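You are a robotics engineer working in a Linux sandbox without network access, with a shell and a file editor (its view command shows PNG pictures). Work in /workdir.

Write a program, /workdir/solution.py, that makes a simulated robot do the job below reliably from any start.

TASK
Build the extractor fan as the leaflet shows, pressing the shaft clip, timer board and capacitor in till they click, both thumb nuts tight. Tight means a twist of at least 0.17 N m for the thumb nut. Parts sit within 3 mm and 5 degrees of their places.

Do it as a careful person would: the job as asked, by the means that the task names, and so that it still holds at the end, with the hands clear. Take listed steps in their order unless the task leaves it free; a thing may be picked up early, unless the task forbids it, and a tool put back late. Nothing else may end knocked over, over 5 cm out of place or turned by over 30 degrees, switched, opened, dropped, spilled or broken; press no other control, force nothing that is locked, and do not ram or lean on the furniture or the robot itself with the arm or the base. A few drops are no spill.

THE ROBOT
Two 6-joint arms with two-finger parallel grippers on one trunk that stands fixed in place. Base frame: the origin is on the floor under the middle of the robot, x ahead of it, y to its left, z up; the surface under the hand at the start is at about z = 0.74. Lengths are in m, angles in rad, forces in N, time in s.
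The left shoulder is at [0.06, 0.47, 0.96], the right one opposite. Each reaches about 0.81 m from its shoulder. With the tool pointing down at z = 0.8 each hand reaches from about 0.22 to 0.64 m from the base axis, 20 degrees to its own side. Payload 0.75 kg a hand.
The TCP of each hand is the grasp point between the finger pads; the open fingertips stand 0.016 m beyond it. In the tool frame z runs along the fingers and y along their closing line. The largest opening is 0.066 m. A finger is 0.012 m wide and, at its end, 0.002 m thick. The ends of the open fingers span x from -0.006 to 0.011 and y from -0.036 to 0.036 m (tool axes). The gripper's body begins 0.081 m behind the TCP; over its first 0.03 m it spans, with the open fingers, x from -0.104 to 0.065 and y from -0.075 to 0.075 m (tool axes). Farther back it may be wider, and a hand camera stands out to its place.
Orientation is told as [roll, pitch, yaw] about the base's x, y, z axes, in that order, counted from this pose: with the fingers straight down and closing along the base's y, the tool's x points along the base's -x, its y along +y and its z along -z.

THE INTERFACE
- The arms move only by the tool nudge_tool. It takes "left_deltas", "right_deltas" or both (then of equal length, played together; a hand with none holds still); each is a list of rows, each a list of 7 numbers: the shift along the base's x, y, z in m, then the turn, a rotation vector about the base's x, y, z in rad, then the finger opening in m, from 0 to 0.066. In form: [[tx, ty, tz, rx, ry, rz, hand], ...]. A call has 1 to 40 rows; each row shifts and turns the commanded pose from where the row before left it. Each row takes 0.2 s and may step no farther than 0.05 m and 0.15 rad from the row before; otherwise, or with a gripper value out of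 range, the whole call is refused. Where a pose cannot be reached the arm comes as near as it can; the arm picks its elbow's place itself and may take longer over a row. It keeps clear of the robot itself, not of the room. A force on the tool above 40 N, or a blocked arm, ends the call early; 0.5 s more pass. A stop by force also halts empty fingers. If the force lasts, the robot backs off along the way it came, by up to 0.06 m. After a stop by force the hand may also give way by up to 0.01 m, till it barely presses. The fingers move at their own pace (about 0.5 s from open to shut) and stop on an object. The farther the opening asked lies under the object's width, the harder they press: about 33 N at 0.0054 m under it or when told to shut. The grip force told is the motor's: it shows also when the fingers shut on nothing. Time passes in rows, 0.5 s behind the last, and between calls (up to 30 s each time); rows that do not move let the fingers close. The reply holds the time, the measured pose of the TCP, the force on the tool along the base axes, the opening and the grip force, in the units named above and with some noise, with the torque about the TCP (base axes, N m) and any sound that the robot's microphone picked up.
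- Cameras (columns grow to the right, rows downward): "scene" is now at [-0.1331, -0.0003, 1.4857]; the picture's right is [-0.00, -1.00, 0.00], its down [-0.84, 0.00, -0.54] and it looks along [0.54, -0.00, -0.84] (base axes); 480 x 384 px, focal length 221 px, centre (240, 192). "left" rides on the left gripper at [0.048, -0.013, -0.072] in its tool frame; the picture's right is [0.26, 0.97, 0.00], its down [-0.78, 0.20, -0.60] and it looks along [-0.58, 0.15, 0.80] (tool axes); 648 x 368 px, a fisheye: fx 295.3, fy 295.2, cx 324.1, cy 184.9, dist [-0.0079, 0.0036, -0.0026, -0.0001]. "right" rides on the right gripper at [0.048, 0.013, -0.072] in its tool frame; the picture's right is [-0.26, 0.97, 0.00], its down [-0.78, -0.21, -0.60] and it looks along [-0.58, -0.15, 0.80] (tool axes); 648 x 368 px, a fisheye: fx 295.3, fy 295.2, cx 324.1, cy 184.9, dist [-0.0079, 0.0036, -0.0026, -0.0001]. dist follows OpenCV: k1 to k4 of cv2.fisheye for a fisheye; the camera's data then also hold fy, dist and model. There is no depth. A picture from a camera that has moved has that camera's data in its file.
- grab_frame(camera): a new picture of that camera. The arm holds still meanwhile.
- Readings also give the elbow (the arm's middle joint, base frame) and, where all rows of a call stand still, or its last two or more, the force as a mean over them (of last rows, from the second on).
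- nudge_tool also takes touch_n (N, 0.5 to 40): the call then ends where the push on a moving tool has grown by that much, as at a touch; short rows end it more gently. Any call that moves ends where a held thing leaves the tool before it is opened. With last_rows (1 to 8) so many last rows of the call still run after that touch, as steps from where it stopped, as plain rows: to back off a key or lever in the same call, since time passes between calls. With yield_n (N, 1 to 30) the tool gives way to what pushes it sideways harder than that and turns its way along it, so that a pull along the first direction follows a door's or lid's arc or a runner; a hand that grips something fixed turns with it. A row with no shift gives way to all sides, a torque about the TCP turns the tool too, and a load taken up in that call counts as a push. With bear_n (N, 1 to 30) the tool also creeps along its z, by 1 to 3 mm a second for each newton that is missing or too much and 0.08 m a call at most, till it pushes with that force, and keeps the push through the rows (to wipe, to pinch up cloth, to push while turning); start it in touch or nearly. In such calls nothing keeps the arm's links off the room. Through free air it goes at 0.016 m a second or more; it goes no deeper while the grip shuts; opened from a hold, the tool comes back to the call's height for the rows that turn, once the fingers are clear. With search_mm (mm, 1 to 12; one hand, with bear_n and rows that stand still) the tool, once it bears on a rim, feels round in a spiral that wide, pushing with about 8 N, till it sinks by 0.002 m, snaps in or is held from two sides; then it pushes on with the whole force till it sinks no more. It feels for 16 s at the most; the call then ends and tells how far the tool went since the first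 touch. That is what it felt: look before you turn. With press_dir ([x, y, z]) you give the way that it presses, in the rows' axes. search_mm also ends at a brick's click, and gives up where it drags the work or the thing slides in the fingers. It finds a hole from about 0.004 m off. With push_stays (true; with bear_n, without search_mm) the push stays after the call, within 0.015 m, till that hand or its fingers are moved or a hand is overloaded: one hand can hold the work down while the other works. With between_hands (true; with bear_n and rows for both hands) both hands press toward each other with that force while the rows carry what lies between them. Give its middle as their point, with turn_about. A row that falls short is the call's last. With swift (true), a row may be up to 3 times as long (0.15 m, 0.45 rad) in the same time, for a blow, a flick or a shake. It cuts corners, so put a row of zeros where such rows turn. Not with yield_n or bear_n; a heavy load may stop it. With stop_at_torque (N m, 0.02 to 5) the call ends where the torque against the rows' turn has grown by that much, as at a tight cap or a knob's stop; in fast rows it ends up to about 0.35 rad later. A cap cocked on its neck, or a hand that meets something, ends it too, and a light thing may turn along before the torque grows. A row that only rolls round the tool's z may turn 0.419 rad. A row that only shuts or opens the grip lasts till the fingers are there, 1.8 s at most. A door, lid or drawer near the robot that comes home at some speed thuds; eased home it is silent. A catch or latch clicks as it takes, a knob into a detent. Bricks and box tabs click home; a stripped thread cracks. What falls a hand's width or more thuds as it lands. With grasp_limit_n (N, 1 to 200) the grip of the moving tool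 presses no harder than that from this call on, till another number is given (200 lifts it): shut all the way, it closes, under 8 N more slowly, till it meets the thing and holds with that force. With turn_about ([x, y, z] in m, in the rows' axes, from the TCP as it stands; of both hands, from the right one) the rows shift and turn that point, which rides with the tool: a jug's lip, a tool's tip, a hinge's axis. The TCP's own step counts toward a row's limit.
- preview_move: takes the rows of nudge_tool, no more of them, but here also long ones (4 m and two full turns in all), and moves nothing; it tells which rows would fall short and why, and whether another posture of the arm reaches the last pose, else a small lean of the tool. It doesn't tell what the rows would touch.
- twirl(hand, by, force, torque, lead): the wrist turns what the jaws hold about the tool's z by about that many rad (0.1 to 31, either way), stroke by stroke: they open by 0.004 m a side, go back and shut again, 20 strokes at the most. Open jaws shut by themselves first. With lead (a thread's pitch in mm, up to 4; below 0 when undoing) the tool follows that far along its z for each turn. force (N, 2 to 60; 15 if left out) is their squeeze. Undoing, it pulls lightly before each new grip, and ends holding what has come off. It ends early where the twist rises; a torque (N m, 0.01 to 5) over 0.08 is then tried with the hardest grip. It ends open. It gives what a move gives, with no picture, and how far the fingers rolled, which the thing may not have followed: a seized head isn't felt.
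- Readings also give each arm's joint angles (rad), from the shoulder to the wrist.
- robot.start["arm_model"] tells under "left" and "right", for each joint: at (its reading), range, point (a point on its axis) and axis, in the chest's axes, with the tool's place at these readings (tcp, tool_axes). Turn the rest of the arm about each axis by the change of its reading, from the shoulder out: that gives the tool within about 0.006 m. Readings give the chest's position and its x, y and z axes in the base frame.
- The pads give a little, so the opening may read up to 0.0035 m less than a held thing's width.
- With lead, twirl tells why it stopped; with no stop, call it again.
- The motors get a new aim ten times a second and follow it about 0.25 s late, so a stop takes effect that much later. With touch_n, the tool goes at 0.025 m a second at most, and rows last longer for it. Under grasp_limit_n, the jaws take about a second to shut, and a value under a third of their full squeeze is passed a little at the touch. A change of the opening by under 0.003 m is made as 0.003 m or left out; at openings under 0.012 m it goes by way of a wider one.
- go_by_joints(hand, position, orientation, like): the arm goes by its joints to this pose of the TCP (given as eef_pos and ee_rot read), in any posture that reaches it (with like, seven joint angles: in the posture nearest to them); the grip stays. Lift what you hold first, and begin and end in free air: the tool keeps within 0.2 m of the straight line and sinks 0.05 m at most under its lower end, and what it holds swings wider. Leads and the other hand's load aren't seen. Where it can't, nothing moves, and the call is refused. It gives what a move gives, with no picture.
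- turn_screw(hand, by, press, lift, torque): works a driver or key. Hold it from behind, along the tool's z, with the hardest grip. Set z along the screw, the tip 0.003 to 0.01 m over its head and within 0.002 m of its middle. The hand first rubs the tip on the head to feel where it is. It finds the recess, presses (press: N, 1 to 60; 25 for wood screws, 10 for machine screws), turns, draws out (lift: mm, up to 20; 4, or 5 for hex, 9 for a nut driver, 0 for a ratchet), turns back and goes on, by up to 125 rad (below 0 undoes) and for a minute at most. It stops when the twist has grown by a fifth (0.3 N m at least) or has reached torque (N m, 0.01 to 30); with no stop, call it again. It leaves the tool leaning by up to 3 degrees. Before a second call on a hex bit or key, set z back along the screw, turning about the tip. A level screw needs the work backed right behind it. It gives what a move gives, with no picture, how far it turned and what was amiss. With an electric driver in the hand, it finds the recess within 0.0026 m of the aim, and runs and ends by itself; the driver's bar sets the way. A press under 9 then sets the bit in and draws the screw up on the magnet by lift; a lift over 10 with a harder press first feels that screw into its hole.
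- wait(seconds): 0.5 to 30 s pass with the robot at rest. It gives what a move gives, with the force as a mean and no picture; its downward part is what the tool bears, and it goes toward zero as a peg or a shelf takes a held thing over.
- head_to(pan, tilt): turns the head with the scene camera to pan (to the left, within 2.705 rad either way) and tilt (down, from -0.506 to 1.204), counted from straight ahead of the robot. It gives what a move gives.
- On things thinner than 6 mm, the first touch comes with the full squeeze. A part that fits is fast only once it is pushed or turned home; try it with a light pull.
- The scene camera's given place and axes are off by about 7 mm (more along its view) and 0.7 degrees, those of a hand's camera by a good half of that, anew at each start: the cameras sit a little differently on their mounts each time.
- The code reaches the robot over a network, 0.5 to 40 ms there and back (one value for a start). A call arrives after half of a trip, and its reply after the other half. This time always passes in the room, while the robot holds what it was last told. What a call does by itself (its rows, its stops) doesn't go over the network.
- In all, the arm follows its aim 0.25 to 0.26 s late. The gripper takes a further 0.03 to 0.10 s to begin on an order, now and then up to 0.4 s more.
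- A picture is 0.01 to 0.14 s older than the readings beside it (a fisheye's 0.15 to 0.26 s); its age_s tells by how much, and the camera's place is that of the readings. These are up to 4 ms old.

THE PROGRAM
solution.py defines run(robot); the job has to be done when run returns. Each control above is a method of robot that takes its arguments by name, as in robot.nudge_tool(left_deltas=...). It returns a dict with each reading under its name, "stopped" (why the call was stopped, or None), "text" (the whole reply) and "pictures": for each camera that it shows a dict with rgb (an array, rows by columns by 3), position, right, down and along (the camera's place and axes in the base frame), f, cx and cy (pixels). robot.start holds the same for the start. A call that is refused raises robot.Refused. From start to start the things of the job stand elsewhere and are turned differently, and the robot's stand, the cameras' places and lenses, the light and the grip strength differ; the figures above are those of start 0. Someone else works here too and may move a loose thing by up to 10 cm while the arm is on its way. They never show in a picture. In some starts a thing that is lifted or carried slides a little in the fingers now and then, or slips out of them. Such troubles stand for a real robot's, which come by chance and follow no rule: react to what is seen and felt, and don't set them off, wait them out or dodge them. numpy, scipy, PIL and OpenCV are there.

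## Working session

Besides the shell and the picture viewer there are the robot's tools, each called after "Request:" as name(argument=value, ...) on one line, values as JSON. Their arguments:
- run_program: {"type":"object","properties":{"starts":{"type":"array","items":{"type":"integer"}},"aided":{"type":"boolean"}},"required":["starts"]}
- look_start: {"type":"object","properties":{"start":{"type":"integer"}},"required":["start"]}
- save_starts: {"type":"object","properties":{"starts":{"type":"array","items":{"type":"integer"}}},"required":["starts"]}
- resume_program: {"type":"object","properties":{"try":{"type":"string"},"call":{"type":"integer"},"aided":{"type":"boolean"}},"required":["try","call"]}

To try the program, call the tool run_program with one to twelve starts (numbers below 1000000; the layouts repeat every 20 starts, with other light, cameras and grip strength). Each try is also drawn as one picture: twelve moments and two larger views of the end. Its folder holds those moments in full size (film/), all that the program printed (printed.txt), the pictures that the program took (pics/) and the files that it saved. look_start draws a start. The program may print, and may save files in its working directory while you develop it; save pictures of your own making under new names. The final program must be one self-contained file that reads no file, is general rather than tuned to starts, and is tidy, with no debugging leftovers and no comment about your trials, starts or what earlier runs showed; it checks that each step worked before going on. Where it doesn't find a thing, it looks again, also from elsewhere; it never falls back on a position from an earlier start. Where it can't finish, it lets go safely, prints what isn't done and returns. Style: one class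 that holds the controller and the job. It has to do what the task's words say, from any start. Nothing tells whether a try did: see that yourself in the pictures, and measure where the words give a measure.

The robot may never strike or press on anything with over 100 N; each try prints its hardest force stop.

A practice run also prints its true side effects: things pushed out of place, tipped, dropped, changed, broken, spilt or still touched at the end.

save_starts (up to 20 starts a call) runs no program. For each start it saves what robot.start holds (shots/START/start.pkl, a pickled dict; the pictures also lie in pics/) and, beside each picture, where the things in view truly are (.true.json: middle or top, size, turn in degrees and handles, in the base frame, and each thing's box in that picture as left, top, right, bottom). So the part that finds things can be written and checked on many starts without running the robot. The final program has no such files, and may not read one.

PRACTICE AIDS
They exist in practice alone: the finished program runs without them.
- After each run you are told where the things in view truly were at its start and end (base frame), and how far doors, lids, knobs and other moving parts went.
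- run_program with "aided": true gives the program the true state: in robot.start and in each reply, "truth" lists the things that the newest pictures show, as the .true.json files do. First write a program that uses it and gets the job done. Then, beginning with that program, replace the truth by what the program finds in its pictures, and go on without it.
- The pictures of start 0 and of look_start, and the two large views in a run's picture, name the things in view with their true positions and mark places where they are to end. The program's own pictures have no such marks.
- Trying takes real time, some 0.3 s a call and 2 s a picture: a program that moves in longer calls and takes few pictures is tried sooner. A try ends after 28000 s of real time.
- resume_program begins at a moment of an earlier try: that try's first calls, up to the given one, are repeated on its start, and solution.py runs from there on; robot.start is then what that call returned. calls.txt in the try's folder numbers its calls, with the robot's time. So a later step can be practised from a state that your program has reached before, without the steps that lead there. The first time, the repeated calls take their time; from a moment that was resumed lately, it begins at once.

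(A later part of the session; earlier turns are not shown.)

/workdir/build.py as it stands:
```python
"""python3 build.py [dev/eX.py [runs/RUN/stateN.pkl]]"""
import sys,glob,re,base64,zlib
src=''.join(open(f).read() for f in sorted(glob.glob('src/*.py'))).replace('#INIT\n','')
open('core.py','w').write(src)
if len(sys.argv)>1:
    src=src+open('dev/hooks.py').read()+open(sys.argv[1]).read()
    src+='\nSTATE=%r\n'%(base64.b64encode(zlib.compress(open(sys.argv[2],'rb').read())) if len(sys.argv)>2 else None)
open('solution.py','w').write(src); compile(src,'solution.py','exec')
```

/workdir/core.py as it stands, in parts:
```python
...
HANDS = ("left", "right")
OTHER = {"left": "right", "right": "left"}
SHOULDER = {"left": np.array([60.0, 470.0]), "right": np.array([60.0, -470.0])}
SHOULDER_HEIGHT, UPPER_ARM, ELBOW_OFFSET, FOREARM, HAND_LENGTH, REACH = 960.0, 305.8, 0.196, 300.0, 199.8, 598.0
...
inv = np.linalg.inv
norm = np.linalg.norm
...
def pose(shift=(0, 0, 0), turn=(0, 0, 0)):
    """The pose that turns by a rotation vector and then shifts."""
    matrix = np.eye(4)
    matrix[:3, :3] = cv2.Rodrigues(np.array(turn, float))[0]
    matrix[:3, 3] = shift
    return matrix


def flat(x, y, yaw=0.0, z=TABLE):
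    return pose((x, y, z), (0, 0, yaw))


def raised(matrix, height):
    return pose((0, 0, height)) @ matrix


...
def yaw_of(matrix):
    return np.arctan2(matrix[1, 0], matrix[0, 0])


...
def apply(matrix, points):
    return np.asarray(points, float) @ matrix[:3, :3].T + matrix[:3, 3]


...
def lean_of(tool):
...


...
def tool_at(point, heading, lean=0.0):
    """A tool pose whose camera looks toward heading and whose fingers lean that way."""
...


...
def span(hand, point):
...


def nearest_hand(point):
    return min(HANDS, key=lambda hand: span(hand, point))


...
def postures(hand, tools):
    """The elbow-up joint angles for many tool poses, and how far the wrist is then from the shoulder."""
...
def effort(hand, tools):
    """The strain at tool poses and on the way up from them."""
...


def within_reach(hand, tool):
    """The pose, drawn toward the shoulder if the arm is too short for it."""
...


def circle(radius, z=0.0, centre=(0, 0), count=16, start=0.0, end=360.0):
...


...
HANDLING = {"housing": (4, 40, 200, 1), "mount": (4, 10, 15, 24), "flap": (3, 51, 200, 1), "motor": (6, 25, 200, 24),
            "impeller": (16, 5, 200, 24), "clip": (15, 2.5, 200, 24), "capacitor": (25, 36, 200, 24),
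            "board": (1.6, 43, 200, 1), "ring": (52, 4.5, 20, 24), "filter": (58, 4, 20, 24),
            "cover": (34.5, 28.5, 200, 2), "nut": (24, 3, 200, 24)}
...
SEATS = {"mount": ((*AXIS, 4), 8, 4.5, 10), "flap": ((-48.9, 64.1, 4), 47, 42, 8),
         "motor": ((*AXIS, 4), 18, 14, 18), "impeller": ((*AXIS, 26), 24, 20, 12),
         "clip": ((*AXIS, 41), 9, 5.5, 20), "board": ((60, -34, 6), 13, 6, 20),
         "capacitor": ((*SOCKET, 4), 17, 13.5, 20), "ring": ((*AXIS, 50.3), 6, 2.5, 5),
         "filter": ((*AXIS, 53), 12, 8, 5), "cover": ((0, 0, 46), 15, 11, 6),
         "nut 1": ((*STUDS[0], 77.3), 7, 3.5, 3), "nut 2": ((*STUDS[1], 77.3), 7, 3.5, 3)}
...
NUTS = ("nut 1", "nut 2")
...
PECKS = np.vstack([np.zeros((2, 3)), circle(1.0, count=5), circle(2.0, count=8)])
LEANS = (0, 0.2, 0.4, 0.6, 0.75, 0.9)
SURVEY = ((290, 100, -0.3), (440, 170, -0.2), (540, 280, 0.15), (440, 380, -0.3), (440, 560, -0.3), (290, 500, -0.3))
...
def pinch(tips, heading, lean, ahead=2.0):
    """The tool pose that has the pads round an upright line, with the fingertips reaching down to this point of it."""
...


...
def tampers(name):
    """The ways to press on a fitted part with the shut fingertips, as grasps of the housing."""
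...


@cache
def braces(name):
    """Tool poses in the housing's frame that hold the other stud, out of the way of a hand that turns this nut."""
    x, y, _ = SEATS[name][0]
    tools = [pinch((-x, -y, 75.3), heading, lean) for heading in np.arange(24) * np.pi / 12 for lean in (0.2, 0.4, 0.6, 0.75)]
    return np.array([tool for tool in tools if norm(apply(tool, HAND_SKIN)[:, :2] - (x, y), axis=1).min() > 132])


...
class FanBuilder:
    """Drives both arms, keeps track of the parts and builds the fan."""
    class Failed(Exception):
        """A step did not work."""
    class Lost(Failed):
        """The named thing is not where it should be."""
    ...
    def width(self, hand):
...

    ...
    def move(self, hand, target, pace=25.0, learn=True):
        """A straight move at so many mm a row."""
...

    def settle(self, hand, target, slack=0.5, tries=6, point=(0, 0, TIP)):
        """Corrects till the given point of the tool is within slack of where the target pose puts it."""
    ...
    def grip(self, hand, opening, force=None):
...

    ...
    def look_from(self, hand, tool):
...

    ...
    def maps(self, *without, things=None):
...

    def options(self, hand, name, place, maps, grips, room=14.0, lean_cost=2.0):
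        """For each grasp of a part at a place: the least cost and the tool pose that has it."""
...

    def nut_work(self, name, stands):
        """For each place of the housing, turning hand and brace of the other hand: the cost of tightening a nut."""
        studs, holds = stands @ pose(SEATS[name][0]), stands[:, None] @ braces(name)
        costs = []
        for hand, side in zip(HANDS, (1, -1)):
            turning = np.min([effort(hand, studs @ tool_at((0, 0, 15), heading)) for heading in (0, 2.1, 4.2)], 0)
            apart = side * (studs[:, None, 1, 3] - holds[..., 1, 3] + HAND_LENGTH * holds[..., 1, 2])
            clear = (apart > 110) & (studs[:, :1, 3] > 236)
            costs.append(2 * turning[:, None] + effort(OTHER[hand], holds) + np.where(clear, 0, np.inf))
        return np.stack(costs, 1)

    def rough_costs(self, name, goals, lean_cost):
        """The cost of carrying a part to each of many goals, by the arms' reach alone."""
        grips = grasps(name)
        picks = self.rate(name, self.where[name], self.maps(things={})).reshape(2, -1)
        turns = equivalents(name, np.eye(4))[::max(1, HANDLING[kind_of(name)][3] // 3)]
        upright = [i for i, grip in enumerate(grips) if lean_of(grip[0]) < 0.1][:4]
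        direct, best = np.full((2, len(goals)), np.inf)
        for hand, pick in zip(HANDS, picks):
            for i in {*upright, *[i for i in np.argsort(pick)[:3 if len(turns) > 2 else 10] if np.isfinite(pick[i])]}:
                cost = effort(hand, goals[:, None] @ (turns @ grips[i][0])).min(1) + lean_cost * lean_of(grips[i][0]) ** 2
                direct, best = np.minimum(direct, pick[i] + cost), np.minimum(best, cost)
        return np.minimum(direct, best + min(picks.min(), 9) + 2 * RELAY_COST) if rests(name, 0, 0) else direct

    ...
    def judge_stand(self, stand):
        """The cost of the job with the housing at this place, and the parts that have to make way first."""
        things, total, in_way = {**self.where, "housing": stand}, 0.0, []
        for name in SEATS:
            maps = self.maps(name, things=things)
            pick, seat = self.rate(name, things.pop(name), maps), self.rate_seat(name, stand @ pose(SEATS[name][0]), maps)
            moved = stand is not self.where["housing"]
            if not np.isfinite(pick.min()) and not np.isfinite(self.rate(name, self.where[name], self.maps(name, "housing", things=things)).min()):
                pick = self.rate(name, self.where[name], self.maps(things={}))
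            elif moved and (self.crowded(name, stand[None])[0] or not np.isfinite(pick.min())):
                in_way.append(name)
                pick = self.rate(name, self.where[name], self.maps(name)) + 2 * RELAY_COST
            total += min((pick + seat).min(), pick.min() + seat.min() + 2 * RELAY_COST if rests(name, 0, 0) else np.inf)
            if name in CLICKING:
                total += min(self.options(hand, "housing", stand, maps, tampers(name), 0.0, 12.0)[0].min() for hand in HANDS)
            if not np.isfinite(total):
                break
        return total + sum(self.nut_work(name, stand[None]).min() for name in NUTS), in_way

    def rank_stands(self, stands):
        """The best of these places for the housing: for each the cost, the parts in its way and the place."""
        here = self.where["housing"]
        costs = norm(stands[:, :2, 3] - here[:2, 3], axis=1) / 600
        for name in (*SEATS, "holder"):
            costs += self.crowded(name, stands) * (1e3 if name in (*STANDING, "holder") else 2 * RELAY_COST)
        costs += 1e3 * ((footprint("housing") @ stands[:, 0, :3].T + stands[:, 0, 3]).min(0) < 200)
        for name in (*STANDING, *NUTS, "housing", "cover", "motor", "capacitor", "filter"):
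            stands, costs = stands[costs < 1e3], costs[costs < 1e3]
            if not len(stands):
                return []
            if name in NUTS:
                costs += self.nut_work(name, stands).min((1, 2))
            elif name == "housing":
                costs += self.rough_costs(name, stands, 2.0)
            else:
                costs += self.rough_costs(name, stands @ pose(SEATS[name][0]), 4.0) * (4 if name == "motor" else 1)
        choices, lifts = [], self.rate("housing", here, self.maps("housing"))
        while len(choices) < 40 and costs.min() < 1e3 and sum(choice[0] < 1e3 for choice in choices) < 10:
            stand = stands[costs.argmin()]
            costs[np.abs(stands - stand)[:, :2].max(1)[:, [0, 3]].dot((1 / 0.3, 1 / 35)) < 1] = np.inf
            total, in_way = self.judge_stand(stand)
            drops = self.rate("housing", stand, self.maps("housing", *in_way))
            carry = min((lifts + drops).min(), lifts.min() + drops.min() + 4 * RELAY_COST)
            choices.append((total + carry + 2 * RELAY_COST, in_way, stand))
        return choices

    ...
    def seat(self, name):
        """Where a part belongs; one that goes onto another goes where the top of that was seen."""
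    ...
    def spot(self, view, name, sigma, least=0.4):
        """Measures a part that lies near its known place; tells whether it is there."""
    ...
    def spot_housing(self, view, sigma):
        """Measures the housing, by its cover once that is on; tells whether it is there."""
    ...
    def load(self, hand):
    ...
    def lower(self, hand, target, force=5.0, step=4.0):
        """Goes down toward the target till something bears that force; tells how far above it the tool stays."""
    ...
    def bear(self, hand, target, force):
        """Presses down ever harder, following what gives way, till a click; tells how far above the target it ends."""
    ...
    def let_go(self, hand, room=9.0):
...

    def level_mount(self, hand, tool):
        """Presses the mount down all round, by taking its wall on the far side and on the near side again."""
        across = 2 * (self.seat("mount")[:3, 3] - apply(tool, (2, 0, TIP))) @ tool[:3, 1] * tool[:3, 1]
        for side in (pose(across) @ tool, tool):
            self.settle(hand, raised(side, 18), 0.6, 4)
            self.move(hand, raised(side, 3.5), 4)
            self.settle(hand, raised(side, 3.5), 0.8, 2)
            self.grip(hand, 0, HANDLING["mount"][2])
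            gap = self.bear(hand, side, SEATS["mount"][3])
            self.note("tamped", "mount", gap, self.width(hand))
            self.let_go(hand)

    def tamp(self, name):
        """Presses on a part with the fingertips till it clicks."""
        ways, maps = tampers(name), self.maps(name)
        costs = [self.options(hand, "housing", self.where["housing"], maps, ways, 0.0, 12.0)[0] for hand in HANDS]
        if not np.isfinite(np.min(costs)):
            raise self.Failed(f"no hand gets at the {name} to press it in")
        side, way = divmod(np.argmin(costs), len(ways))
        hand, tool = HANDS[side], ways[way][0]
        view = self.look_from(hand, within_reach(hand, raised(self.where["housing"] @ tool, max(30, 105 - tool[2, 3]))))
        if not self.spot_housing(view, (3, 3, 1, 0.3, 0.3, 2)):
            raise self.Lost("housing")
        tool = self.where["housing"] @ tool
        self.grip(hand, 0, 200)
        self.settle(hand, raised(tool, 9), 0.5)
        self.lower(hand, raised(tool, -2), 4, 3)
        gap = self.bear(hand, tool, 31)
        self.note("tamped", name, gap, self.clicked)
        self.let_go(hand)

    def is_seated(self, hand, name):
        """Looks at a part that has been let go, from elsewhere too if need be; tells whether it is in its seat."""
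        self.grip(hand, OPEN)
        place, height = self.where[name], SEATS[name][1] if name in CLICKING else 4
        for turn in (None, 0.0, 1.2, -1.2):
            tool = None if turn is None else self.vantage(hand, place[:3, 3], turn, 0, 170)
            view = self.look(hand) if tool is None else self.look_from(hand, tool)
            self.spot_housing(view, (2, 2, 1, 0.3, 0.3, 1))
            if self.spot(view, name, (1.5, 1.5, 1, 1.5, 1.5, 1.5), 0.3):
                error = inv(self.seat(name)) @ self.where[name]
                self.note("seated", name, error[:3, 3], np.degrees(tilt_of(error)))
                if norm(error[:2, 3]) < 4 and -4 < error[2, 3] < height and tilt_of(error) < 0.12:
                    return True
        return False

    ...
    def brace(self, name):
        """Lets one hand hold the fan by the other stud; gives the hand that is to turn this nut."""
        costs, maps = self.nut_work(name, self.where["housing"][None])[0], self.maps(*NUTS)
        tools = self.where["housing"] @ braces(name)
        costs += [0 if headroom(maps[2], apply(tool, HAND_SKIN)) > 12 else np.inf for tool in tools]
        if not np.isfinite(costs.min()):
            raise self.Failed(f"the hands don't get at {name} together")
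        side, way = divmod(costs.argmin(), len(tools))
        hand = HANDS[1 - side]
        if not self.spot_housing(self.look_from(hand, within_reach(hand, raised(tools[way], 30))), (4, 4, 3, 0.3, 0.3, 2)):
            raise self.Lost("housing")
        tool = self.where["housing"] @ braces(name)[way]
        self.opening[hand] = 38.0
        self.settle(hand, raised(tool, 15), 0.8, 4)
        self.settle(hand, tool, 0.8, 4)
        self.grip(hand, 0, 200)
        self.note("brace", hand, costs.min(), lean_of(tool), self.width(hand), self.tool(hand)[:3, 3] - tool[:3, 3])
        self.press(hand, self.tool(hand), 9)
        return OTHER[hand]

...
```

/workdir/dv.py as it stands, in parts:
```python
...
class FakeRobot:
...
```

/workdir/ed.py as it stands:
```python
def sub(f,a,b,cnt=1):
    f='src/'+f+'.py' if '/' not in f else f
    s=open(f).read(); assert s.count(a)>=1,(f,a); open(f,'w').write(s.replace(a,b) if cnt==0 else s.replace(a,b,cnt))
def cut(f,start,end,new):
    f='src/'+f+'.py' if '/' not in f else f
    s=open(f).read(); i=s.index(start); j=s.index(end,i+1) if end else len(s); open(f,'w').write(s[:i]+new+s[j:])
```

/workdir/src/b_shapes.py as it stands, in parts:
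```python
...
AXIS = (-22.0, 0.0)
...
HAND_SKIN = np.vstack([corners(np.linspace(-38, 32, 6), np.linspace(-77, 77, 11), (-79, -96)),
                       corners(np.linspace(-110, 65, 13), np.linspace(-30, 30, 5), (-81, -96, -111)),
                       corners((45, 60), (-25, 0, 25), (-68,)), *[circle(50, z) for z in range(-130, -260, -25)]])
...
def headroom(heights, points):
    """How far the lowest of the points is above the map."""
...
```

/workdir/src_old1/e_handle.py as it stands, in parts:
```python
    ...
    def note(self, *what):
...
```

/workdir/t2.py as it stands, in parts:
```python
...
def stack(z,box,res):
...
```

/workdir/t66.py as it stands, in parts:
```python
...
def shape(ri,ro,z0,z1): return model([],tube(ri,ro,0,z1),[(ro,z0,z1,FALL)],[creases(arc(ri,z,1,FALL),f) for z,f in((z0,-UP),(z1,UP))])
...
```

```bash
cd /workdir && cat > t68.py <<'EOF'
from ds import *
st=pickle.load(open('runs/035_start116/state924.pkl','rb'))
b=FanBuilder(FakeRobot(116)); b.where=st['where']; b.fitted=st['fitted']
for H in (flat(335,60,np.radians(150)),b.where['housing']):
  print(H[:2,3],np.degrees(yaw_of(H)))
  for name in NUTS:
    stands=H[None]; studs, holds = stands @ pose(SEATS[name][0]), stands[:, None] @ braces(name)
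    for hand, side in zip(HANDS, (1, -1)):
        turning = np.min([effort(hand, studs @ tool_at((0, 0, 15), heading)) for heading in (0, 2.1, 4.2)], 0)
        apart = side * (studs[:, None, 1, 3] - holds[..., 1, 3] + HAND_LENGTH * holds[..., 1, 2]); e=effort(OTHER[hand], holds)
        print(name,studs[0,:2,3],hand,'span',round(span(hand,studs[0,:3,3])),turning,np.isfinite(e).sum(),(np.isfinite(e)&(apart>110)).sum(),postures(hand,studs@tool_at((0,0,15),0)),postures(hand,studs@tool_at((0,0,60),0))[1])
print(b.chain['right']['range'], st['zero'])
EOF
python3 t68.py; grep -h "\] stand\|brace" runs/03[015]*/out.txt | cut -c1-100
```

```text
[335.  60.] 150.0
nut 1 [240.05  45.54] left span 461 [0.] 0 0 (array([[ 1.17,  0.54,  1.58, -0.  ,  1.03, -2.5 ]]), array([466.67])) [475.71]
nut 1 [240.05  45.54] right span 546 [0.01] 8 6 (array([[ 1.23,  0.82,  1.05,  0.  ,  1.27, -1.38]]), array([550.81])) [558.49]
nut 2 [429.95  74.46] left span 542 [0.02] 15 4 (array([[ 0.82,  0.8 ,  1.09, -0.  ,  1.25, -2.85]]), array([546.36])) [554.1]
nut 2 [429.95  74.46] right span 658 [inf] 17 0 (array([[ 0.97,  1.27,  0.2 ,  0.  ,  1.68, -1.64]]), array([662.19])) [668.59]
[335.56  60.75] 144.28037736734376
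nut 1 [239.49  55.15] left span 452 [0.01] 1 1 (array([[ 1.16,  0.51,  1.62, -0.01,  1.02, -2.6 ]]), array([459.41])) [469.]
nut 1 [239.49  55.15] right span 555 [0.02] 6 3 (array([[ 1.24,  0.85,  1.  ,  0.  ,  1.29, -1.28]]), array([557.88])) [565.15]
nut 2 [431.33  65.  ] left span 549 [0.02] 13 2 (array([[ 0.83,  0.84,  1.02, -0.01,  1.29, -2.93]]), array([555.45])) [563.4]
nut 2 [431.33  65.  ] right span 651 [inf] 17 0 (array([[ 0.96,  1.26,  0.2 ,  0.  ,  1.68, -1.55]]), array([653.61])) [659.83]
[[-3.05  3.05]
 [-1.82  1.22]
 [ 0.03  3.11]
 [-3.05  3.05]
 [-1.83  2.2 ]
 [-3.05  3.05]] {'left': array([ 0.02,  0.  , -0.  , -0.05,  0.01,  0.05]), 'right': array([ 0.  , -0.  ,  0.  , -0.02,  0.02,  0.07])}
[72 181s] stand [335. 120.] 30.0 [] 21.5 [  inf 21.5  22.15 24.63 25.43 41.35 22.16 21.93 21.87 23.8
[716 1156s] brace right 0.14 0.4 3.9 [-0.32  0.01 -0.05]
[779 1277s] brace right 0.13 0.4 3.9 [ 0.34 -0.45 -0.48]
[861 1441s] brace right 0.13 0.4 3.9 [0.02 1.67 1.69]
[978 1632s] brace left 0.25 0.4 22.3 [0.21 0.58 0.26]
[64 173s] stand [315.  30.] 180.0 ['mount'] 20.9 [  inf 21.16 21.18 21.91 20.9  23.38 23.28 22.09 23
[716 1149s] brace left 0.22 0.61 3.6 [0.47 0.12 0.25]
[895 1493s] brace right 0.34 0.6 22.1 [-0.03  0.75  0.46]
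[65 171s] stand [335.  90.] 30.0 ['motor'] 26.5 [  inf 26.5  26.71 28.22 27.6  27.77 27.16 27.72 28.
[65 187s] stand [315. 135.] 15.0 [] 20.66 [  inf 22.49 21.72 24.42 20.66 35.32 24.99 20.75 23.96]
[688 1105s] brace right 0.17 0.41 4.0 [ 0.14 -1.41 -1.02]
[834 1396s] brace right 0.18 0.4 4.0 [-0.01 -0.7  -0.38]
[903 1502s] brace left 0.29 0.59 22.2 [-0.61 -0.39  0.7 ]
[62 176s] stand [315.  60.] -165.0 [] 14.15 [  inf 15.51 15.71 14.15 14.89   inf 16.59 14.66 15.71 1
[652 1066s] brace left 0.23 0.6 3.8 [ 0.17 -0.63  1.16]
[820 1382s] brace right 0.14 0.4 22.8 [ 0.06  0.16 -0.59]
[68 194s] stand [315.  30.] 15.0 ['impeller', 'capacitor'] 19.7 [  inf 19.7  19.84 20.09 21.14   inf
[698 1134s] brace right 0.2 0.4 4.0 [ 0.91 -1.68 -0.58]
[863 1447s] brace left 0.27 0.59 22.2 [-0.06 -0.08  0.19]
[60 137s] stand [315.  30.] 90.0 [] 12.59 [  inf 12.59 13.43   inf   inf 14.4  15.28   inf 15.8    i
[65 171s] stand [335.  90.] 30.0 ['motor'] 26.51 [  inf 26.51 26.73 28.23 27.61 27.79 27.19 27.74 28
[930 1618s] brace right 0.12 0.41 4.0 [-0.09 -0.41  0.28]
[1116 1963s] brace left 0.21 0.4 22.7 [-0.25 -0.11 -1.  ]
[62 159s] stand [315. -60.] -90.0 ['filter'] 14.64 [  inf 14.64 18.89 17.09 17.11   inf 19.24 17.37 
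[66 171s] stand [315. -60.] -90.0 ['filter'] 14.64 [  inf 14.64 18.13 17.08 15.79 16.34 15.68 19.03 
[729 1172s] brace left 0.09 0.4 3.9 [ 0.19  0.03 -0.05]
[905 1503s] brace right 0.16 0.4 22.4 [-0.38 -0.24  0.4 ]
[62 160s] stand [315.  60.] -120.0 ['motor'] 16.87 [  inf 19.38 16.88 17.17 16.87 23.61 18.57 19.37 
[715 1130s] brace left 0.24 0.39 3.8 [-0.33 -0.09 -0.01]
[897 1472s] brace right 0.12 0.4 22.7 [-0.31 -0.44  0.15]
[62 178s] stand [315.  60.] -120.0 [] 22.28 [  inf 22.3  22.28 24.72 24.27 23.42 24.25 23.62 23.97 2
[752 1199s] brace left 0.24 0.39 3.9 [ 0.28  0.55 -0.38]
[934 1555s] brace right 0.11 0.4 22.1 [ 0.22  0.03 -1.22]
[64 165s] stand [335.  90.] -15.0 ['motor'] 14.49 [  inf 16.28 14.54 14.49 16.16 16.02 17.39 17.4  1
[693 1112s] brace right 0.38 0.6 3.9 [-0.39 -0.32 -1.04]
[882 1467s] brace left 0.24 0.6 22.8 [ 0.12 -0.74 -0.41]
[60 129s] stand [315. -30.] 0.0 [] 16.81 [  inf 17.85 17.54 19.48 19.53 16.81 18.03 17.33 17.39 18.7
[698 1125s] brace right 0.46 0.6 3.8 [-0.09 -1.01 -0.54]
[743 1204s] brace right 0.49 0.62 3.8 [ 0.47  0.13 -1.56]
[895 1490s] brace left 0.24 0.59 22.8 [-0.66 -0.14  0.11]
[86 215s] stand [335.  60.] 150.0 ['mount'] 13.41 [  inf 13.56 13.41 13.79 13.83 13.87 14.61 15.83 1
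[762 1208s] brace left 0.26 0.6 3.8 [ 0.63 -0.85  0.4 ]
```

```bash
cd /workdir && cat > /tmp/e.py <<'EOF'
from ed import *
cut('de_plan','    def nut_work','    def rough_costs','''    def nut_work(self, name, stands):
        """For each place of the housing, turning hand and brace of the other hand: the cost of tightening a nut."""
        studs, holds = stands @ pose(SEATS[name][0]), stands[:, None] @ braces(name)
        wrists, costs = holds[..., :2, 3] - HAND_LENGTH * holds[..., :2, 2], []
        for hand in HANDS:
            turning = np.min([effort(hand, studs @ tool_at((0, 0, 15), heading)) for heading in (0, 2.1, 4.2)], 0)
            apart = np.min([norm(first[:, None] - second, axis=2) for first in arm_line(hand, studs[:, :2, 3])
                            for second in arm_line(OTHER[hand], wrists)], 0)
            costs.append(2 * turning[:, None] + effort(OTHER[hand], holds)
                         + shortfall(apart, 200, 160) + shortfall(studs[:, :1, 3], 250, 222))
        return np.stack(costs, 1)

    def brace_costs(self, name, stand, maps):
        """The same for one place of the housing, with regard to what stands about."""
        room = headroom(maps[2], np.array([apply(tool, HAND_SKIN) for tool in stand @ braces(name)]))
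        return self.nut_work(name, stand[None])[0] + shortfall(room, 16, 4)

''')
sub('de_plan','''            if not np.isfinite(total):
                break
        return total + sum(self.nut_work(name, stand[None]).min() for name in NUTS), in_way
''','''            if name in NUTS:
                total += self.brace_costs(name, stand, maps).min()
                total += np.mean([min(self.brace_costs(name, stand @ drift, maps).min(), 20) for drift in DRIFTS])
            if not np.isfinite(total):
                break
        return total, in_way
''')
sub('a_geom','''def nearest_hand(point):''','''def arm_line(hand, wrists):
    """Points along the outer half of an arm, as seen from above."""
    return np.linspace(wrists, (wrists + SHOULDER[hand]) / 2, 4)


def shortfall(value, ample, least):
    """A cost that grows as a value sinks below what is ample; it is infinite below the least."""
    return np.where(value > least, 2 * ((ample - value).clip(0) / (ample - least)) ** 2, np.inf)


def nearest_hand(point):''')
sub('cc_parts','''LEANS = (''','''DRIFTS = [pose(shift, (0, 0, turn)) for shift, turn in zip(circle(10, count=4), (0.12, -0.12, -0.12, 0.12))]
LEANS = (''')
sub('f_job','''        costs, maps = self.nut_work(name, self.where["housing"][None])[0], self.maps(*NUTS)
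        tools = self.where["housing"] @ braces(name)
        costs += [0 if headroom(maps[2], apply(tool, HAND_SKIN)) > 12 else np.inf for tool in tools]
''','''        costs = self.brace_costs(name, self.where["housing"], self.maps(*NUTS))
        tools = self.where["housing"] @ braces(name)
''')
EOF
PYTHONPATH=. python3 /tmp/e.py && python3 build.py dev/full.py && cat t33b.py && cat >> t68.py <<'EOF'
for name in NUTS:
    c=b.brace_costs(name,b.where['housing'],b.maps(*NUTS)); print(np.sort(c.ravel())[:8],c.shape)
    s,w=divmod(c.argmin(),c.shape[1]); T=b.where['housing']@braces(name)[w]; print(HANDS[s],T[:3,3]-200*T[:3,2],lean_of(T))
    print(np.sort([headroom(b.maps(*NUTS)[2],apply(t,HAND_SKIN)) for t in b.where['housing']@braces(name)]).round())
EOF
python3 t68.py | tail -6
```

```text
from ds import *
import time
L=layouts(); rng=np.random.default_rng(int(sys.argv[2]))
for s in eval(sys.argv[1]):
    out=[]
    for k in range(4):
        d=rng.normal(size=2)*7
        b=FanBuilder(FakeRobot(s)); b.where={n:pose((*d,0))@T if min(span(h,T[:3,3]) for h in HANDS)<700 else T for n,T in L[s].items()}
        b.note=lambda *a: out.append('%s %d %s %.0f/%d'%(a[1].round(),round(a[2]),len(a[3]),a[4],np.isfinite(a[5]).sum()))
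        try: b.choose_stand()
        except b.Failed as e: pass
    print(s,*out,sep=' | ',flush=True)
[0.53 0.53 0.54 0.6  0.64 0.66 1.32  inf] (2, 21)
right [ 498.9   157.89 1000.25] 0.5917692106412382
[ 63.  66.  85.  90.  91.  92.  93.  98.  98.  98.  98.  98.  98. 102. 102. 102. 103. 103. 103. 103. 105.]
[1.18 1.22 1.27 1.3  1.33 1.54 1.64  inf] (2, 21)
left [130.29  94.75 998.96] 0.5988389265998543
[-7. -7. -7. -7. -7. -6. -6. -6. -6. -5.  7.  7.  7.  7.  7.  8.  8.  8.  8.  9. 26.]
```

```bash
cd /workdir && cat > /tmp/e.py <<'EOF'
from ed import *
sub('de_plan','''            costs.append(2 * turning[:, None] + effort(OTHER[hand], holds)
                         + shortfall(apart, 200, 160) + shortfall(studs[:, :1, 3], 250, 222))''','''            costs.append(2 * turning[:, None] + effort(OTHER[hand], holds) + shortfall(apart, 200, 160)
                         + shortfall(studs[:, :1, 3], 250, 222) + shortfall(wrists[..., 0], 200, 110))''')
EOF
PYTHONPATH=. python3 /tmp/e.py && python3 build.py dev/full.py && sed -i 's/range(4)/range(int(sys.argv[3]))/' t33b.py && time (python3 t33b.py "range(10)" 1 2 > a.txt & python3 t33b.py "range(10,20)" 1 2 > b.txt; wait); cat a.txt b.txt
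```

```text
0 | [315.  60.] -120 1 17/10 | [335.  60.] -165 1 18/10
1 | [315. -30.] -165 0 23/10 | [315.  60.] -120 0 23/10
2 | [335.  90.] -15 1 16/10 | [335.  90.] -15 1 15/10
3 | [315.  30.] -120 0 17/10 | [355.   0.] 30 0 17/10
4 | [315.  30.] -120 0 19/10 | [315.  30.] -120 0 19/10
5 | [315.  60.] -120 1 23/10 | [315.  60.] -165 1 24/10
6 | [335.  90.] 45 1 23/10 | [335.  90.] 60 1 23/10
7 | [315. -30.] -105 0 17/10 | [315.  30.] -165 0 15/10
8 | [ 315. -150.] 90 1 35/8 | [315. 150.] 15 0 24/12
9 | [335. -30.] -90 2 17/10 | [315. -60.] -90 1 16/10
10 | [315. 120.] 15 0 22/8 | [335. 120.] 0 0 21/10
11 | [335.   0.] -165 1 21/10 | [335.   0.] -165 1 20/10
12 | [335.  60.] 180 0 15/10 | [335.  60.] 180 0 14/10
13 | [315.  60.] -165 2 20/10 | [335.  60.] 0 2 21/10
14 | [315.  30.] 90 0 12/10 | [335.  30.] 60 1 14/10
15 | [315. 120.] -165 1 26/10 | [315. 120.] -165 1 27/10
16 | [315.  90.] -165 0 11/10 | [315.  60.] -120 1 14/10
17 | [393.  41.] -178 0 17/11 | [335.   0.] -150 0 21/11
18 | [315. 120.] -120 1 24/10 | [315. 120.] -120 1 26/10
19 | [315.  60.] -120 0 17/10 | [315.  60.] -105 0 17/10
real	1m10.679s
user	2m15.400s
sys	0m2.924s
```

```bash
cd /workdir && cat > /tmp/e.py <<'EOF'
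from ed import *
cut('f_job','    def level_mount','    def is_seated','''    def hover(self, name, ways, hands=HANDS):
        """Brings a hand over the best of these ways to touch a fitted part; gives that hand and the tool's pose."""
        maps = self.maps(name)
        costs = [self.options(hand, "housing", self.where["housing"], maps, ways, 0.0, 12.0)[0] for hand in hands]
        if not np.isfinite(np.min(costs)):
            return None, None
        side, way = divmod(np.argmin(costs), len(ways))
        hand, (tool, opening, _) = hands[side], ways[way]
        above = within_reach(hand, raised(self.where["housing"] @ tool, max(30, 105 - tool[2, 3])))
        if not self.spot_housing(self.look_from(hand, above), (4, 4, 1, 0.3, 0.3, 3)):
            raise self.Lost("housing")
        self.grip(hand, opening, 200)
        return hand, self.where["housing"] @ tool

    def level_mount(self, hand, taken):
        """Presses the mount down all round, by taking its wall on the far side and on the near side again."""
        x, y, _ = apply(inv(self.seat("mount")) @ taken, (2, 0, 9))
        for angle in np.arctan2(y, x) + (np.pi, 0):
            tool = self.hover("mount", levellers(angle), [hand])[1]
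            if tool is None:
                continue
            self.move(hand, raised(tool, 30), 12)
            if self.settle(hand, raised(tool, 16), 0.6, 4) or self.settle(hand, raised(tool, 16), 2.0, 4):
                self.move(hand, raised(tool, 3.5), 4)
                self.settle(hand, raised(tool, 3.5), 0.8, 2)
                self.grip(hand, 0, HANDLING["mount"][2])
                gap = self.bear(hand, tool, SEATS["mount"][3])
                self.note("tamped", "mount", gap, self.width(hand))
            self.let_go(hand)

    def tamp(self, name):
        """Presses on a part with the fingertips till it clicks."""
        hand, tool = self.hover(name, tampers(name))
        if tool is None:
            raise self.Failed(f"no hand gets at the {name} to press it in")
        self.settle(hand, raised(tool, 9), 0.5)
        self.lower(hand, raised(tool, -2), 4, 3)
        gap = self.bear(hand, tool, 31)
        self.note("tamped", name, gap, self.clicked)
        self.let_go(hand)

''')
sub('cc_parts','''@cache
def braces''','''def levellers(angle):
    """The ways to take the wall of the fitted mount at about this angle, as grasps of the housing."""
    return [(pinch((AXIS[0] + 21 * np.cos(a), 21 * np.sin(a), 14), a + side, lean), 13.0, abs(a - angle))
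            for a in angle + np.linspace(-0.7, 0.7, 5) for side in (-np.pi / 2, np.pi / 2) for lean in LEANS[:3]]


@cache
def braces''')
sub('f_job','self.spot_housing(view, (2, 2, 1, 0.3, 0.3, 1))\n            if self.spot(view, name','self.spot_housing(view, (3, 3, 1, 0.3, 0.3, 2))\n            if self.spot(view, name')
sub('f_job','np.arctan2(y, x) + (np.pi, 0)','np.arctan2([-y, y], [-x, x])')
EOF
PYTHONPATH=. python3 /tmp/e.py && python3 build.py dev/full.py && grep -n "self.note" src/*.py | cut -c1-170
```

```text
src/d_robot.py:274:                self.note("calibrated", errors, *[np.r_[self.zero[h] * 1000, self.mount_error[h][:3]] for h in HANDS])
src/dd_survey.py:39:            self.note("study", hand, turn, lean, seen)
src/dd_survey.py:68:            self.note("candidate", name, spot[:2], contrast, [round(float(f["match"]), 2) for f in fits])
src/dd_survey.py:101:                    self.note("face", name, sign, marked, sight @ normal / norm(sight))
src/dd_survey.py:190:            self.note("found again", name, place[:3, 3] - last[:3, 3])
src/de_plan.py:59:        self.note("route", name, HANDS[side], grip, totals[1], places[first][:3, 3], first == 1)
src/de_plan.py:170:        self.note("stand", stand[:2, 3], np.degrees(yaw_of(stand)), in_way, total, np.array([c[0] for c in choices]))
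src/e_handle.py:33:        self.note("spot", name, found)
src/e_handle.py:65:        self.note("hold", name, found, "slid", slid)
src/e_handle.py:70:            self.note("hold again", name, found, "slid", slid)
src/e_handle.py:73:                self.note("SLID", name)
src/e_handle.py:98:            self.note("lower", self.tool(hand)[:3, 3] - target[:3, 3], self.reading[hand + "_mean force"])
src/e_handle.py:110:            self.note("bear", level, self.tool(hand)[:3, 3] - target[:3, 3], self.reading[hand + "_mean force"])
src/e_handle.py:141:        self.note("grip", name, self.width(hand), self.reading[hand + "_finger_force"], twist_of(inv(tool) @ self.tool(hand)))
src/e_handle.py:163:        self.note("no clear pose", name)
src/f_job.py:57:            self.note("inserted", name, shift, gap)
src/f_job.py:90:                self.note("tamped", "mount", gap, self.width(hand))
src/f_job.py:101:        self.note("tamped", name, gap, self.clicked)
src/f_job.py:114:                self.note("seated", name, error[:3, 3], np.degrees(tilt_of(error)))
src/f_job.py:126:        self.note("pressed", name, gap, self.clicked)
src/f_job.py:145:            self.note("NOT SEATED", name)
src/f_job.py:167:        self.note("brace", hand, costs.min(), lean_of(tool), self.width(hand), self.tool(hand)[:3, 3] - tool[:3, 3])
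src/f_job.py:199:            self.note("turn", name, self.turned[name], spin, twists[-1], self.width(hand), self.tool(hand)[:3, 3] - point, self.reading[OTHER[hand] + "_m
src/f_job.py:216:                self.note("slipped", self.width(hand))
src/f_job.py:238:            self.note("tightened", name, np.array(self.twists[name][-4:]), max(self.twists[name]))
src/f_job.py:253:                self.note("LOST", lost.args[0])
```

Request:
run_program(starts=[107,114,116,117,118,119], aided=true)

```text
start 107: the program ran to its end; ended at 1843 s after 1095 calls; force stops 0; side effects: none; picture: runs/039_start107/film.png
truly, at the start (base frame, m): fan housing middle [0.61, 0.189, 0.782], turned -110.0 degrees; draught flap middle [0.462, -0.09, 0.781], turned -70.0 degrees; rubber motor mount middle [0.42, 0.261, 0.748], turned 81.0 degrees; fan motor middle [0.406, 0.34, 0.763], turned -106.0 degrees; blue impeller middle [0.468, 0.553, 0.75], turned -145.0 degrees; grey inlet ring middle [0.656, 0.543, 0.747], turned 96.0 degrees; round lint filter middle [0.553, -0.336, 0.747], turned -32.0 degrees; grille cover middle [0.696, -0.098, 0.76], turned -63.0 degrees; red shaft clip middle [0.423, 0.063, 0.746], turned -35.0 degrees; timer board middle [0.501, -0.076, 0.779], turned -160.0 degrees; capacitor middle [0.539, -0.214, 0.752], turned -1.0 degrees; thumb nut middle [0.592, 0.377, 0.747], turned -145.0 degrees; thumb nut middle [0.481, 0.446, 0.747], turned -125.0 degrees; small slotted holder middle [0.483, -0.082, 0.756], turned -70.0 degrees
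truly, at the end (base frame, m): fan housing middle [0.317, -0.035, 0.782], turned -108.0 degrees; grey inlet ring middle [0.313, -0.011, 0.797], turned 33.0 degrees; round lint filter middle [0.313, -0.011, 0.8], turned 6.0 degrees; grille cover middle [0.305, -0.032, 0.806], turned 72.0 degrees; timer board middle [0.253, -0.084, 0.775], turned -108.0 degrees; capacitor middle [0.312, -0.097, 0.771], turned 41.0 degrees; thumb nut middle [0.272, 0.058, 0.819], turned 153.0 degrees; thumb nut middle [0.34, -0.122, 0.819], turned -104.0 degrees
The fan is built.

start 114: the program ran to its end; ended at 1635 s after 961 calls; force stops 0; side effects: none; picture: runs/039_start114/film.png
truly, at the start (base frame, m): fan housing middle [0.418, 0.341, 0.782], turned 2.0 degrees; draught flap middle [0.55, 0.105, 0.781], turned -64.0 degrees; rubber motor mount middle [0.429, 0.166, 0.748], turned -155.0 degrees; fan motor middle [0.572, 0.331, 0.763], turned -138.0 degrees; blue impeller middle [0.319, 0.558, 0.75], turned 142.0 degrees; grey inlet ring middle [0.616, 0.454, 0.747], turned 144.0 degrees; round lint filter middle [0.389, -0.18, 0.747], turned -83.0 degrees; grille cover middle [0.565, -0.057, 0.76], turned -11.0 degrees; red shaft clip middle [0.565, 0.244, 0.746], turned -108.0 degrees; timer board middle [0.587, 0.123, 0.779], turned -154.0 degrees; capacitor middle [0.439, 0.082, 0.752], turned -126.0 degrees; thumb nut middle [0.481, 0.542, 0.747], turned -146.0 degrees; small slotted holder middle [0.57, 0.115, 0.756], turned -64.0 degrees
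truly, at the end (base frame, m): fan housing middle [0.301, 0.04, 0.782], turned 90.0 degrees; grey inlet ring middle [0.312, 0.019, 0.797], turned 80.0 degrees; round lint filter middle [0.312, 0.019, 0.8], turned -68.0 degrees; grille cover middle [0.312, 0.04, 0.806], turned 90.0 degrees; thumb nut middle [0.372, -0.034, 0.819], turned 75.0 degrees; thumb nut middle [0.252, 0.115, 0.819], turned -140.0 degrees; yellow brush barrel middle [0.378, -0.842, 0.769], turned -90.0 degrees; blue brush barrel middle [0.378, -0.897, 0.769], turned -90.0 degrees
The fan is built.

start 116: the program ran to its end; ended at 1748 s after 1009 calls; force stops 0; side effects: none; picture: runs/039_start116/film.png
truly, at the start (base frame, m): fan housing middle [0.354, 0.134, 0.782], turned 88.0 degrees; draught flap middle [0.433, -0.056, 0.781], turned -101.0 degrees; rubber motor mount middle [0.323, -0.045, 0.748], turned 155.0 degrees; fan motor middle [0.358, 0.362, 0.763], turned -85.0 degrees; blue impeller middle [0.345, 0.48, 0.75], turned 0.0 degrees; grey inlet ring middle [0.503, 0.365, 0.747], turned -22.0 degrees; round lint filter middle [0.468, -0.245, 0.747], turned 0.0 degrees; grille cover middle [0.609, -0.123, 0.76], turned 88.0 degrees; red shaft clip middle [0.579, 0.485, 0.746], turned 155.0 degrees; timer board middle [0.474, -0.064, 0.779], turned 169.0 degrees; capacitor middle [0.503, 0.101, 0.752], turned 170.0 degrees; thumb nut middle [0.514, 0.248, 0.747], turned 5.0 degrees; thumb nut middle [0.56, 0.156, 0.747], turned 56.0 degrees; small slotted holder middle [0.456, -0.061, 0.756], turned -101.0 degrees
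truly, at the end (base frame, m): fan housing middle [0.333, 0.055, 0.782], turned -105.0 degrees; draught flap middle [0.396, 0.088, 0.775], turned -106.0 degrees; grey inlet ring middle [0.327, 0.08, 0.797], turned -68.0 degrees; round lint filter middle [0.327, 0.08, 0.8], turned 59.0 degrees; grille cover middle [0.322, 0.059, 0.806], turned 75.0 degrees; timer board middle [0.271, 0.004, 0.775], turned -105.0 degrees; capacitor middle [0.331, -0.007, 0.771], turned -11.0 degrees; thumb nut middle [0.284, 0.147, 0.819], turned -40.0 degrees; thumb nut middle [0.359, -0.03, 0.819], turned -5.0 degrees
truly, parts that move: oak table power points switch turns from -7 (shut) to 7 (open) degrees: -7 at the start, -7 to -7 on the way, -7 at the end
The fan is built.

start 117: the program ran to its end; ended at 1683 s after 989 calls; force stops 0; side effects: none; picture: runs/039_start117/film.png
truly, at the start (base frame, m): fan housing middle [0.392, 0.028, 0.782], turned -178.0 degrees; draught flap middle [0.436, -0.19, 0.781], turned -90.0 degrees; rubber motor mount middle [0.639, 0.146, 0.748], turned -142.0 degrees; fan motor middle [0.531, 0.002, 0.763], turned 146.0 degrees; blue impeller middle [0.412, 0.196, 0.75], turned 67.0 degrees; grey inlet ring middle [0.739, 0.34, 0.747], turned -62.0 degrees; round lint filter middle [0.364, -0.426, 0.747], turned 33.0 degrees; grille cover middle [0.627, -0.229, 0.76], turned 112.0 degrees; red shaft clip middle [0.342, 0.362, 0.746], turned 6.0 degrees; timer board middle [0.478, -0.19, 0.779], turned -180.0 degrees; capacitor middle [0.371, -0.289, 0.752], turned 141.0 degrees; thumb nut middle [0.575, 0.233, 0.747], turned 150.0 degrees; thumb nut middle [0.412, 0.393, 0.747], turned 3.0 degrees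; small slotted holder middle [0.459, -0.19, 0.756], turned -90.0 degrees
truly, at the end (base frame, m): fan housing middle [0.387, 0.03, 0.782], turned -177.0 degrees; draught flap middle [0.439, -0.02, 0.775], turned -176.0 degrees; grey inlet ring middle [0.408, 0.042, 0.797], turned 137.0 degrees; round lint filter middle [0.409, 0.042, 0.8], turned -9.0 degrees; grille cover middle [0.386, 0.042, 0.806], turned -177.0 degrees; timer board middle [0.319, 0.071, 0.775], turned -176.0 degrees; capacitor middle [0.328, 0.012, 0.771], turned 48.0 degrees; thumb nut middle [0.315, -0.023, 0.819], turned 108.0 degrees; thumb nut middle [0.458, 0.106, 0.819], turned -38.0 degrees; small slotted holder middle [0.455, -0.19, 0.756], turned -89.0 degrees
The fan is built.

start 118: the program ran to its end; ended at 1830 s after 1088 calls; force stops 0; side effects: none; picture: runs/039_start118/film.png
truly, at the start (base frame, m): fan housing middle [0.527, 0.113, 0.782], turned -90.0 degrees; draught flap middle [0.361, -0.102, 0.781], turned -65.0 degrees; rubber motor mount middle [0.279, 0.444, 0.748], turned -168.0 degrees; fan motor middle [0.576, 0.285, 0.763], turned 44.0 degrees; blue impeller middle [0.479, 0.315, 0.75], turned -141.0 degrees; grey inlet ring middle [0.693, 0.443, 0.747], turned -50.0 degrees; round lint filter middle [0.293, -0.283, 0.747], turned -23.0 degrees; grille cover middle [0.605, -0.231, 0.76], turned -177.0 degrees; red shaft clip middle [0.412, 0.004, 0.746], turned 76.0 degrees; timer board middle [0.398, -0.084, 0.779], turned -155.0 degrees; capacitor middle [0.601, -0.04, 0.752], turned -165.0 degrees; thumb nut middle [0.697, 0.162, 0.747], turned -121.0 degrees; thumb nut middle [0.355, 0.104, 0.747], turned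 144.0 degrees; small slotted holder middle [0.381, -0.092, 0.756], turned -65.0 degrees
truly, at the end (base frame, m): fan housing middle [0.321, 0.074, 0.782], turned -123.0 degrees; draught flap middle [0.392, 0.086, 0.775], turned -123.0 degrees; grey inlet ring middle [0.325, 0.1, 0.797], turned -144.0 degrees; round lint filter middle [0.325, 0.099, 0.8], turned -87.0 degrees; grille cover middle [0.312, 0.08, 0.806], turned -123.0 degrees; timer board middle [0.247, 0.045, 0.775], turned -123.0 degrees; capacitor middle [0.3, 0.016, 0.771], turned 66.0 degrees; thumb nut middle [0.321, -0.015, 0.819], turned 33.0 degrees; thumb nut middle [0.303, 0.176, 0.819], turned -163.0 degrees
The fan is built.

start 119: the program ran to its end; ended at 1761 s after 1037 calls; force stops 0; side effects: none; picture: runs/039_start119/film.png
truly, at the start (base frame, m): fan housing middle [0.372, 0.162, 0.782], turned -90.0 degrees; draught flap middle [0.444, -0.008, 0.781], turned -112.0 degrees; rubber motor mount middle [0.512, 0.319, 0.748], turned -121.0 degrees; fan motor middle [0.361, 0.44, 0.763], turned 145.0 degrees; blue impeller middle [0.647, 0.681, 0.75], turned -175.0 degrees; grey inlet ring middle [0.586, 0.484, 0.747], turned -3.0 degrees; round lint filter middle [0.599, -0.28, 0.747], turned 102.0 degrees; grille cover middle [0.696, -0.102, 0.76], turned -84.0 degrees; timer board middle [0.483, -0.024, 0.779], turned 158.0 degrees; capacitor middle [0.342, -0.109, 0.752], turned 19.0 degrees; thumb nut middle [0.428, 0.313, 0.747], turned -152.0 degrees; thumb nut middle [0.592, 0.133, 0.747], turned -107.0 degrees; small slotted holder middle [0.466, -0.017, 0.756], turned -112.0 degrees
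truly, at the end (base frame, m): fan housing middle [0.323, 0.056, 0.782], turned -113.0 degrees; draught flap middle [0.39, 0.081, 0.775], turned -113.0 degrees; grey inlet ring middle [0.321, 0.081, 0.797], turned -55.0 degrees; round lint filter middle [0.321, 0.081, 0.8], turned 155.0 degrees; grille cover middle [0.313, 0.061, 0.806], turned -113.0 degrees; timer board middle [0.256, 0.013, 0.775], turned -112.0 degrees; capacitor middle [0.313, -0.005, 0.771], turned 11.0 degrees; thumb nut middle [0.286, 0.153, 0.819], turned 175.0 degrees; thumb nut middle [0.339, -0.032, 0.819], turned -158.0 degrees
The fan is built.
```

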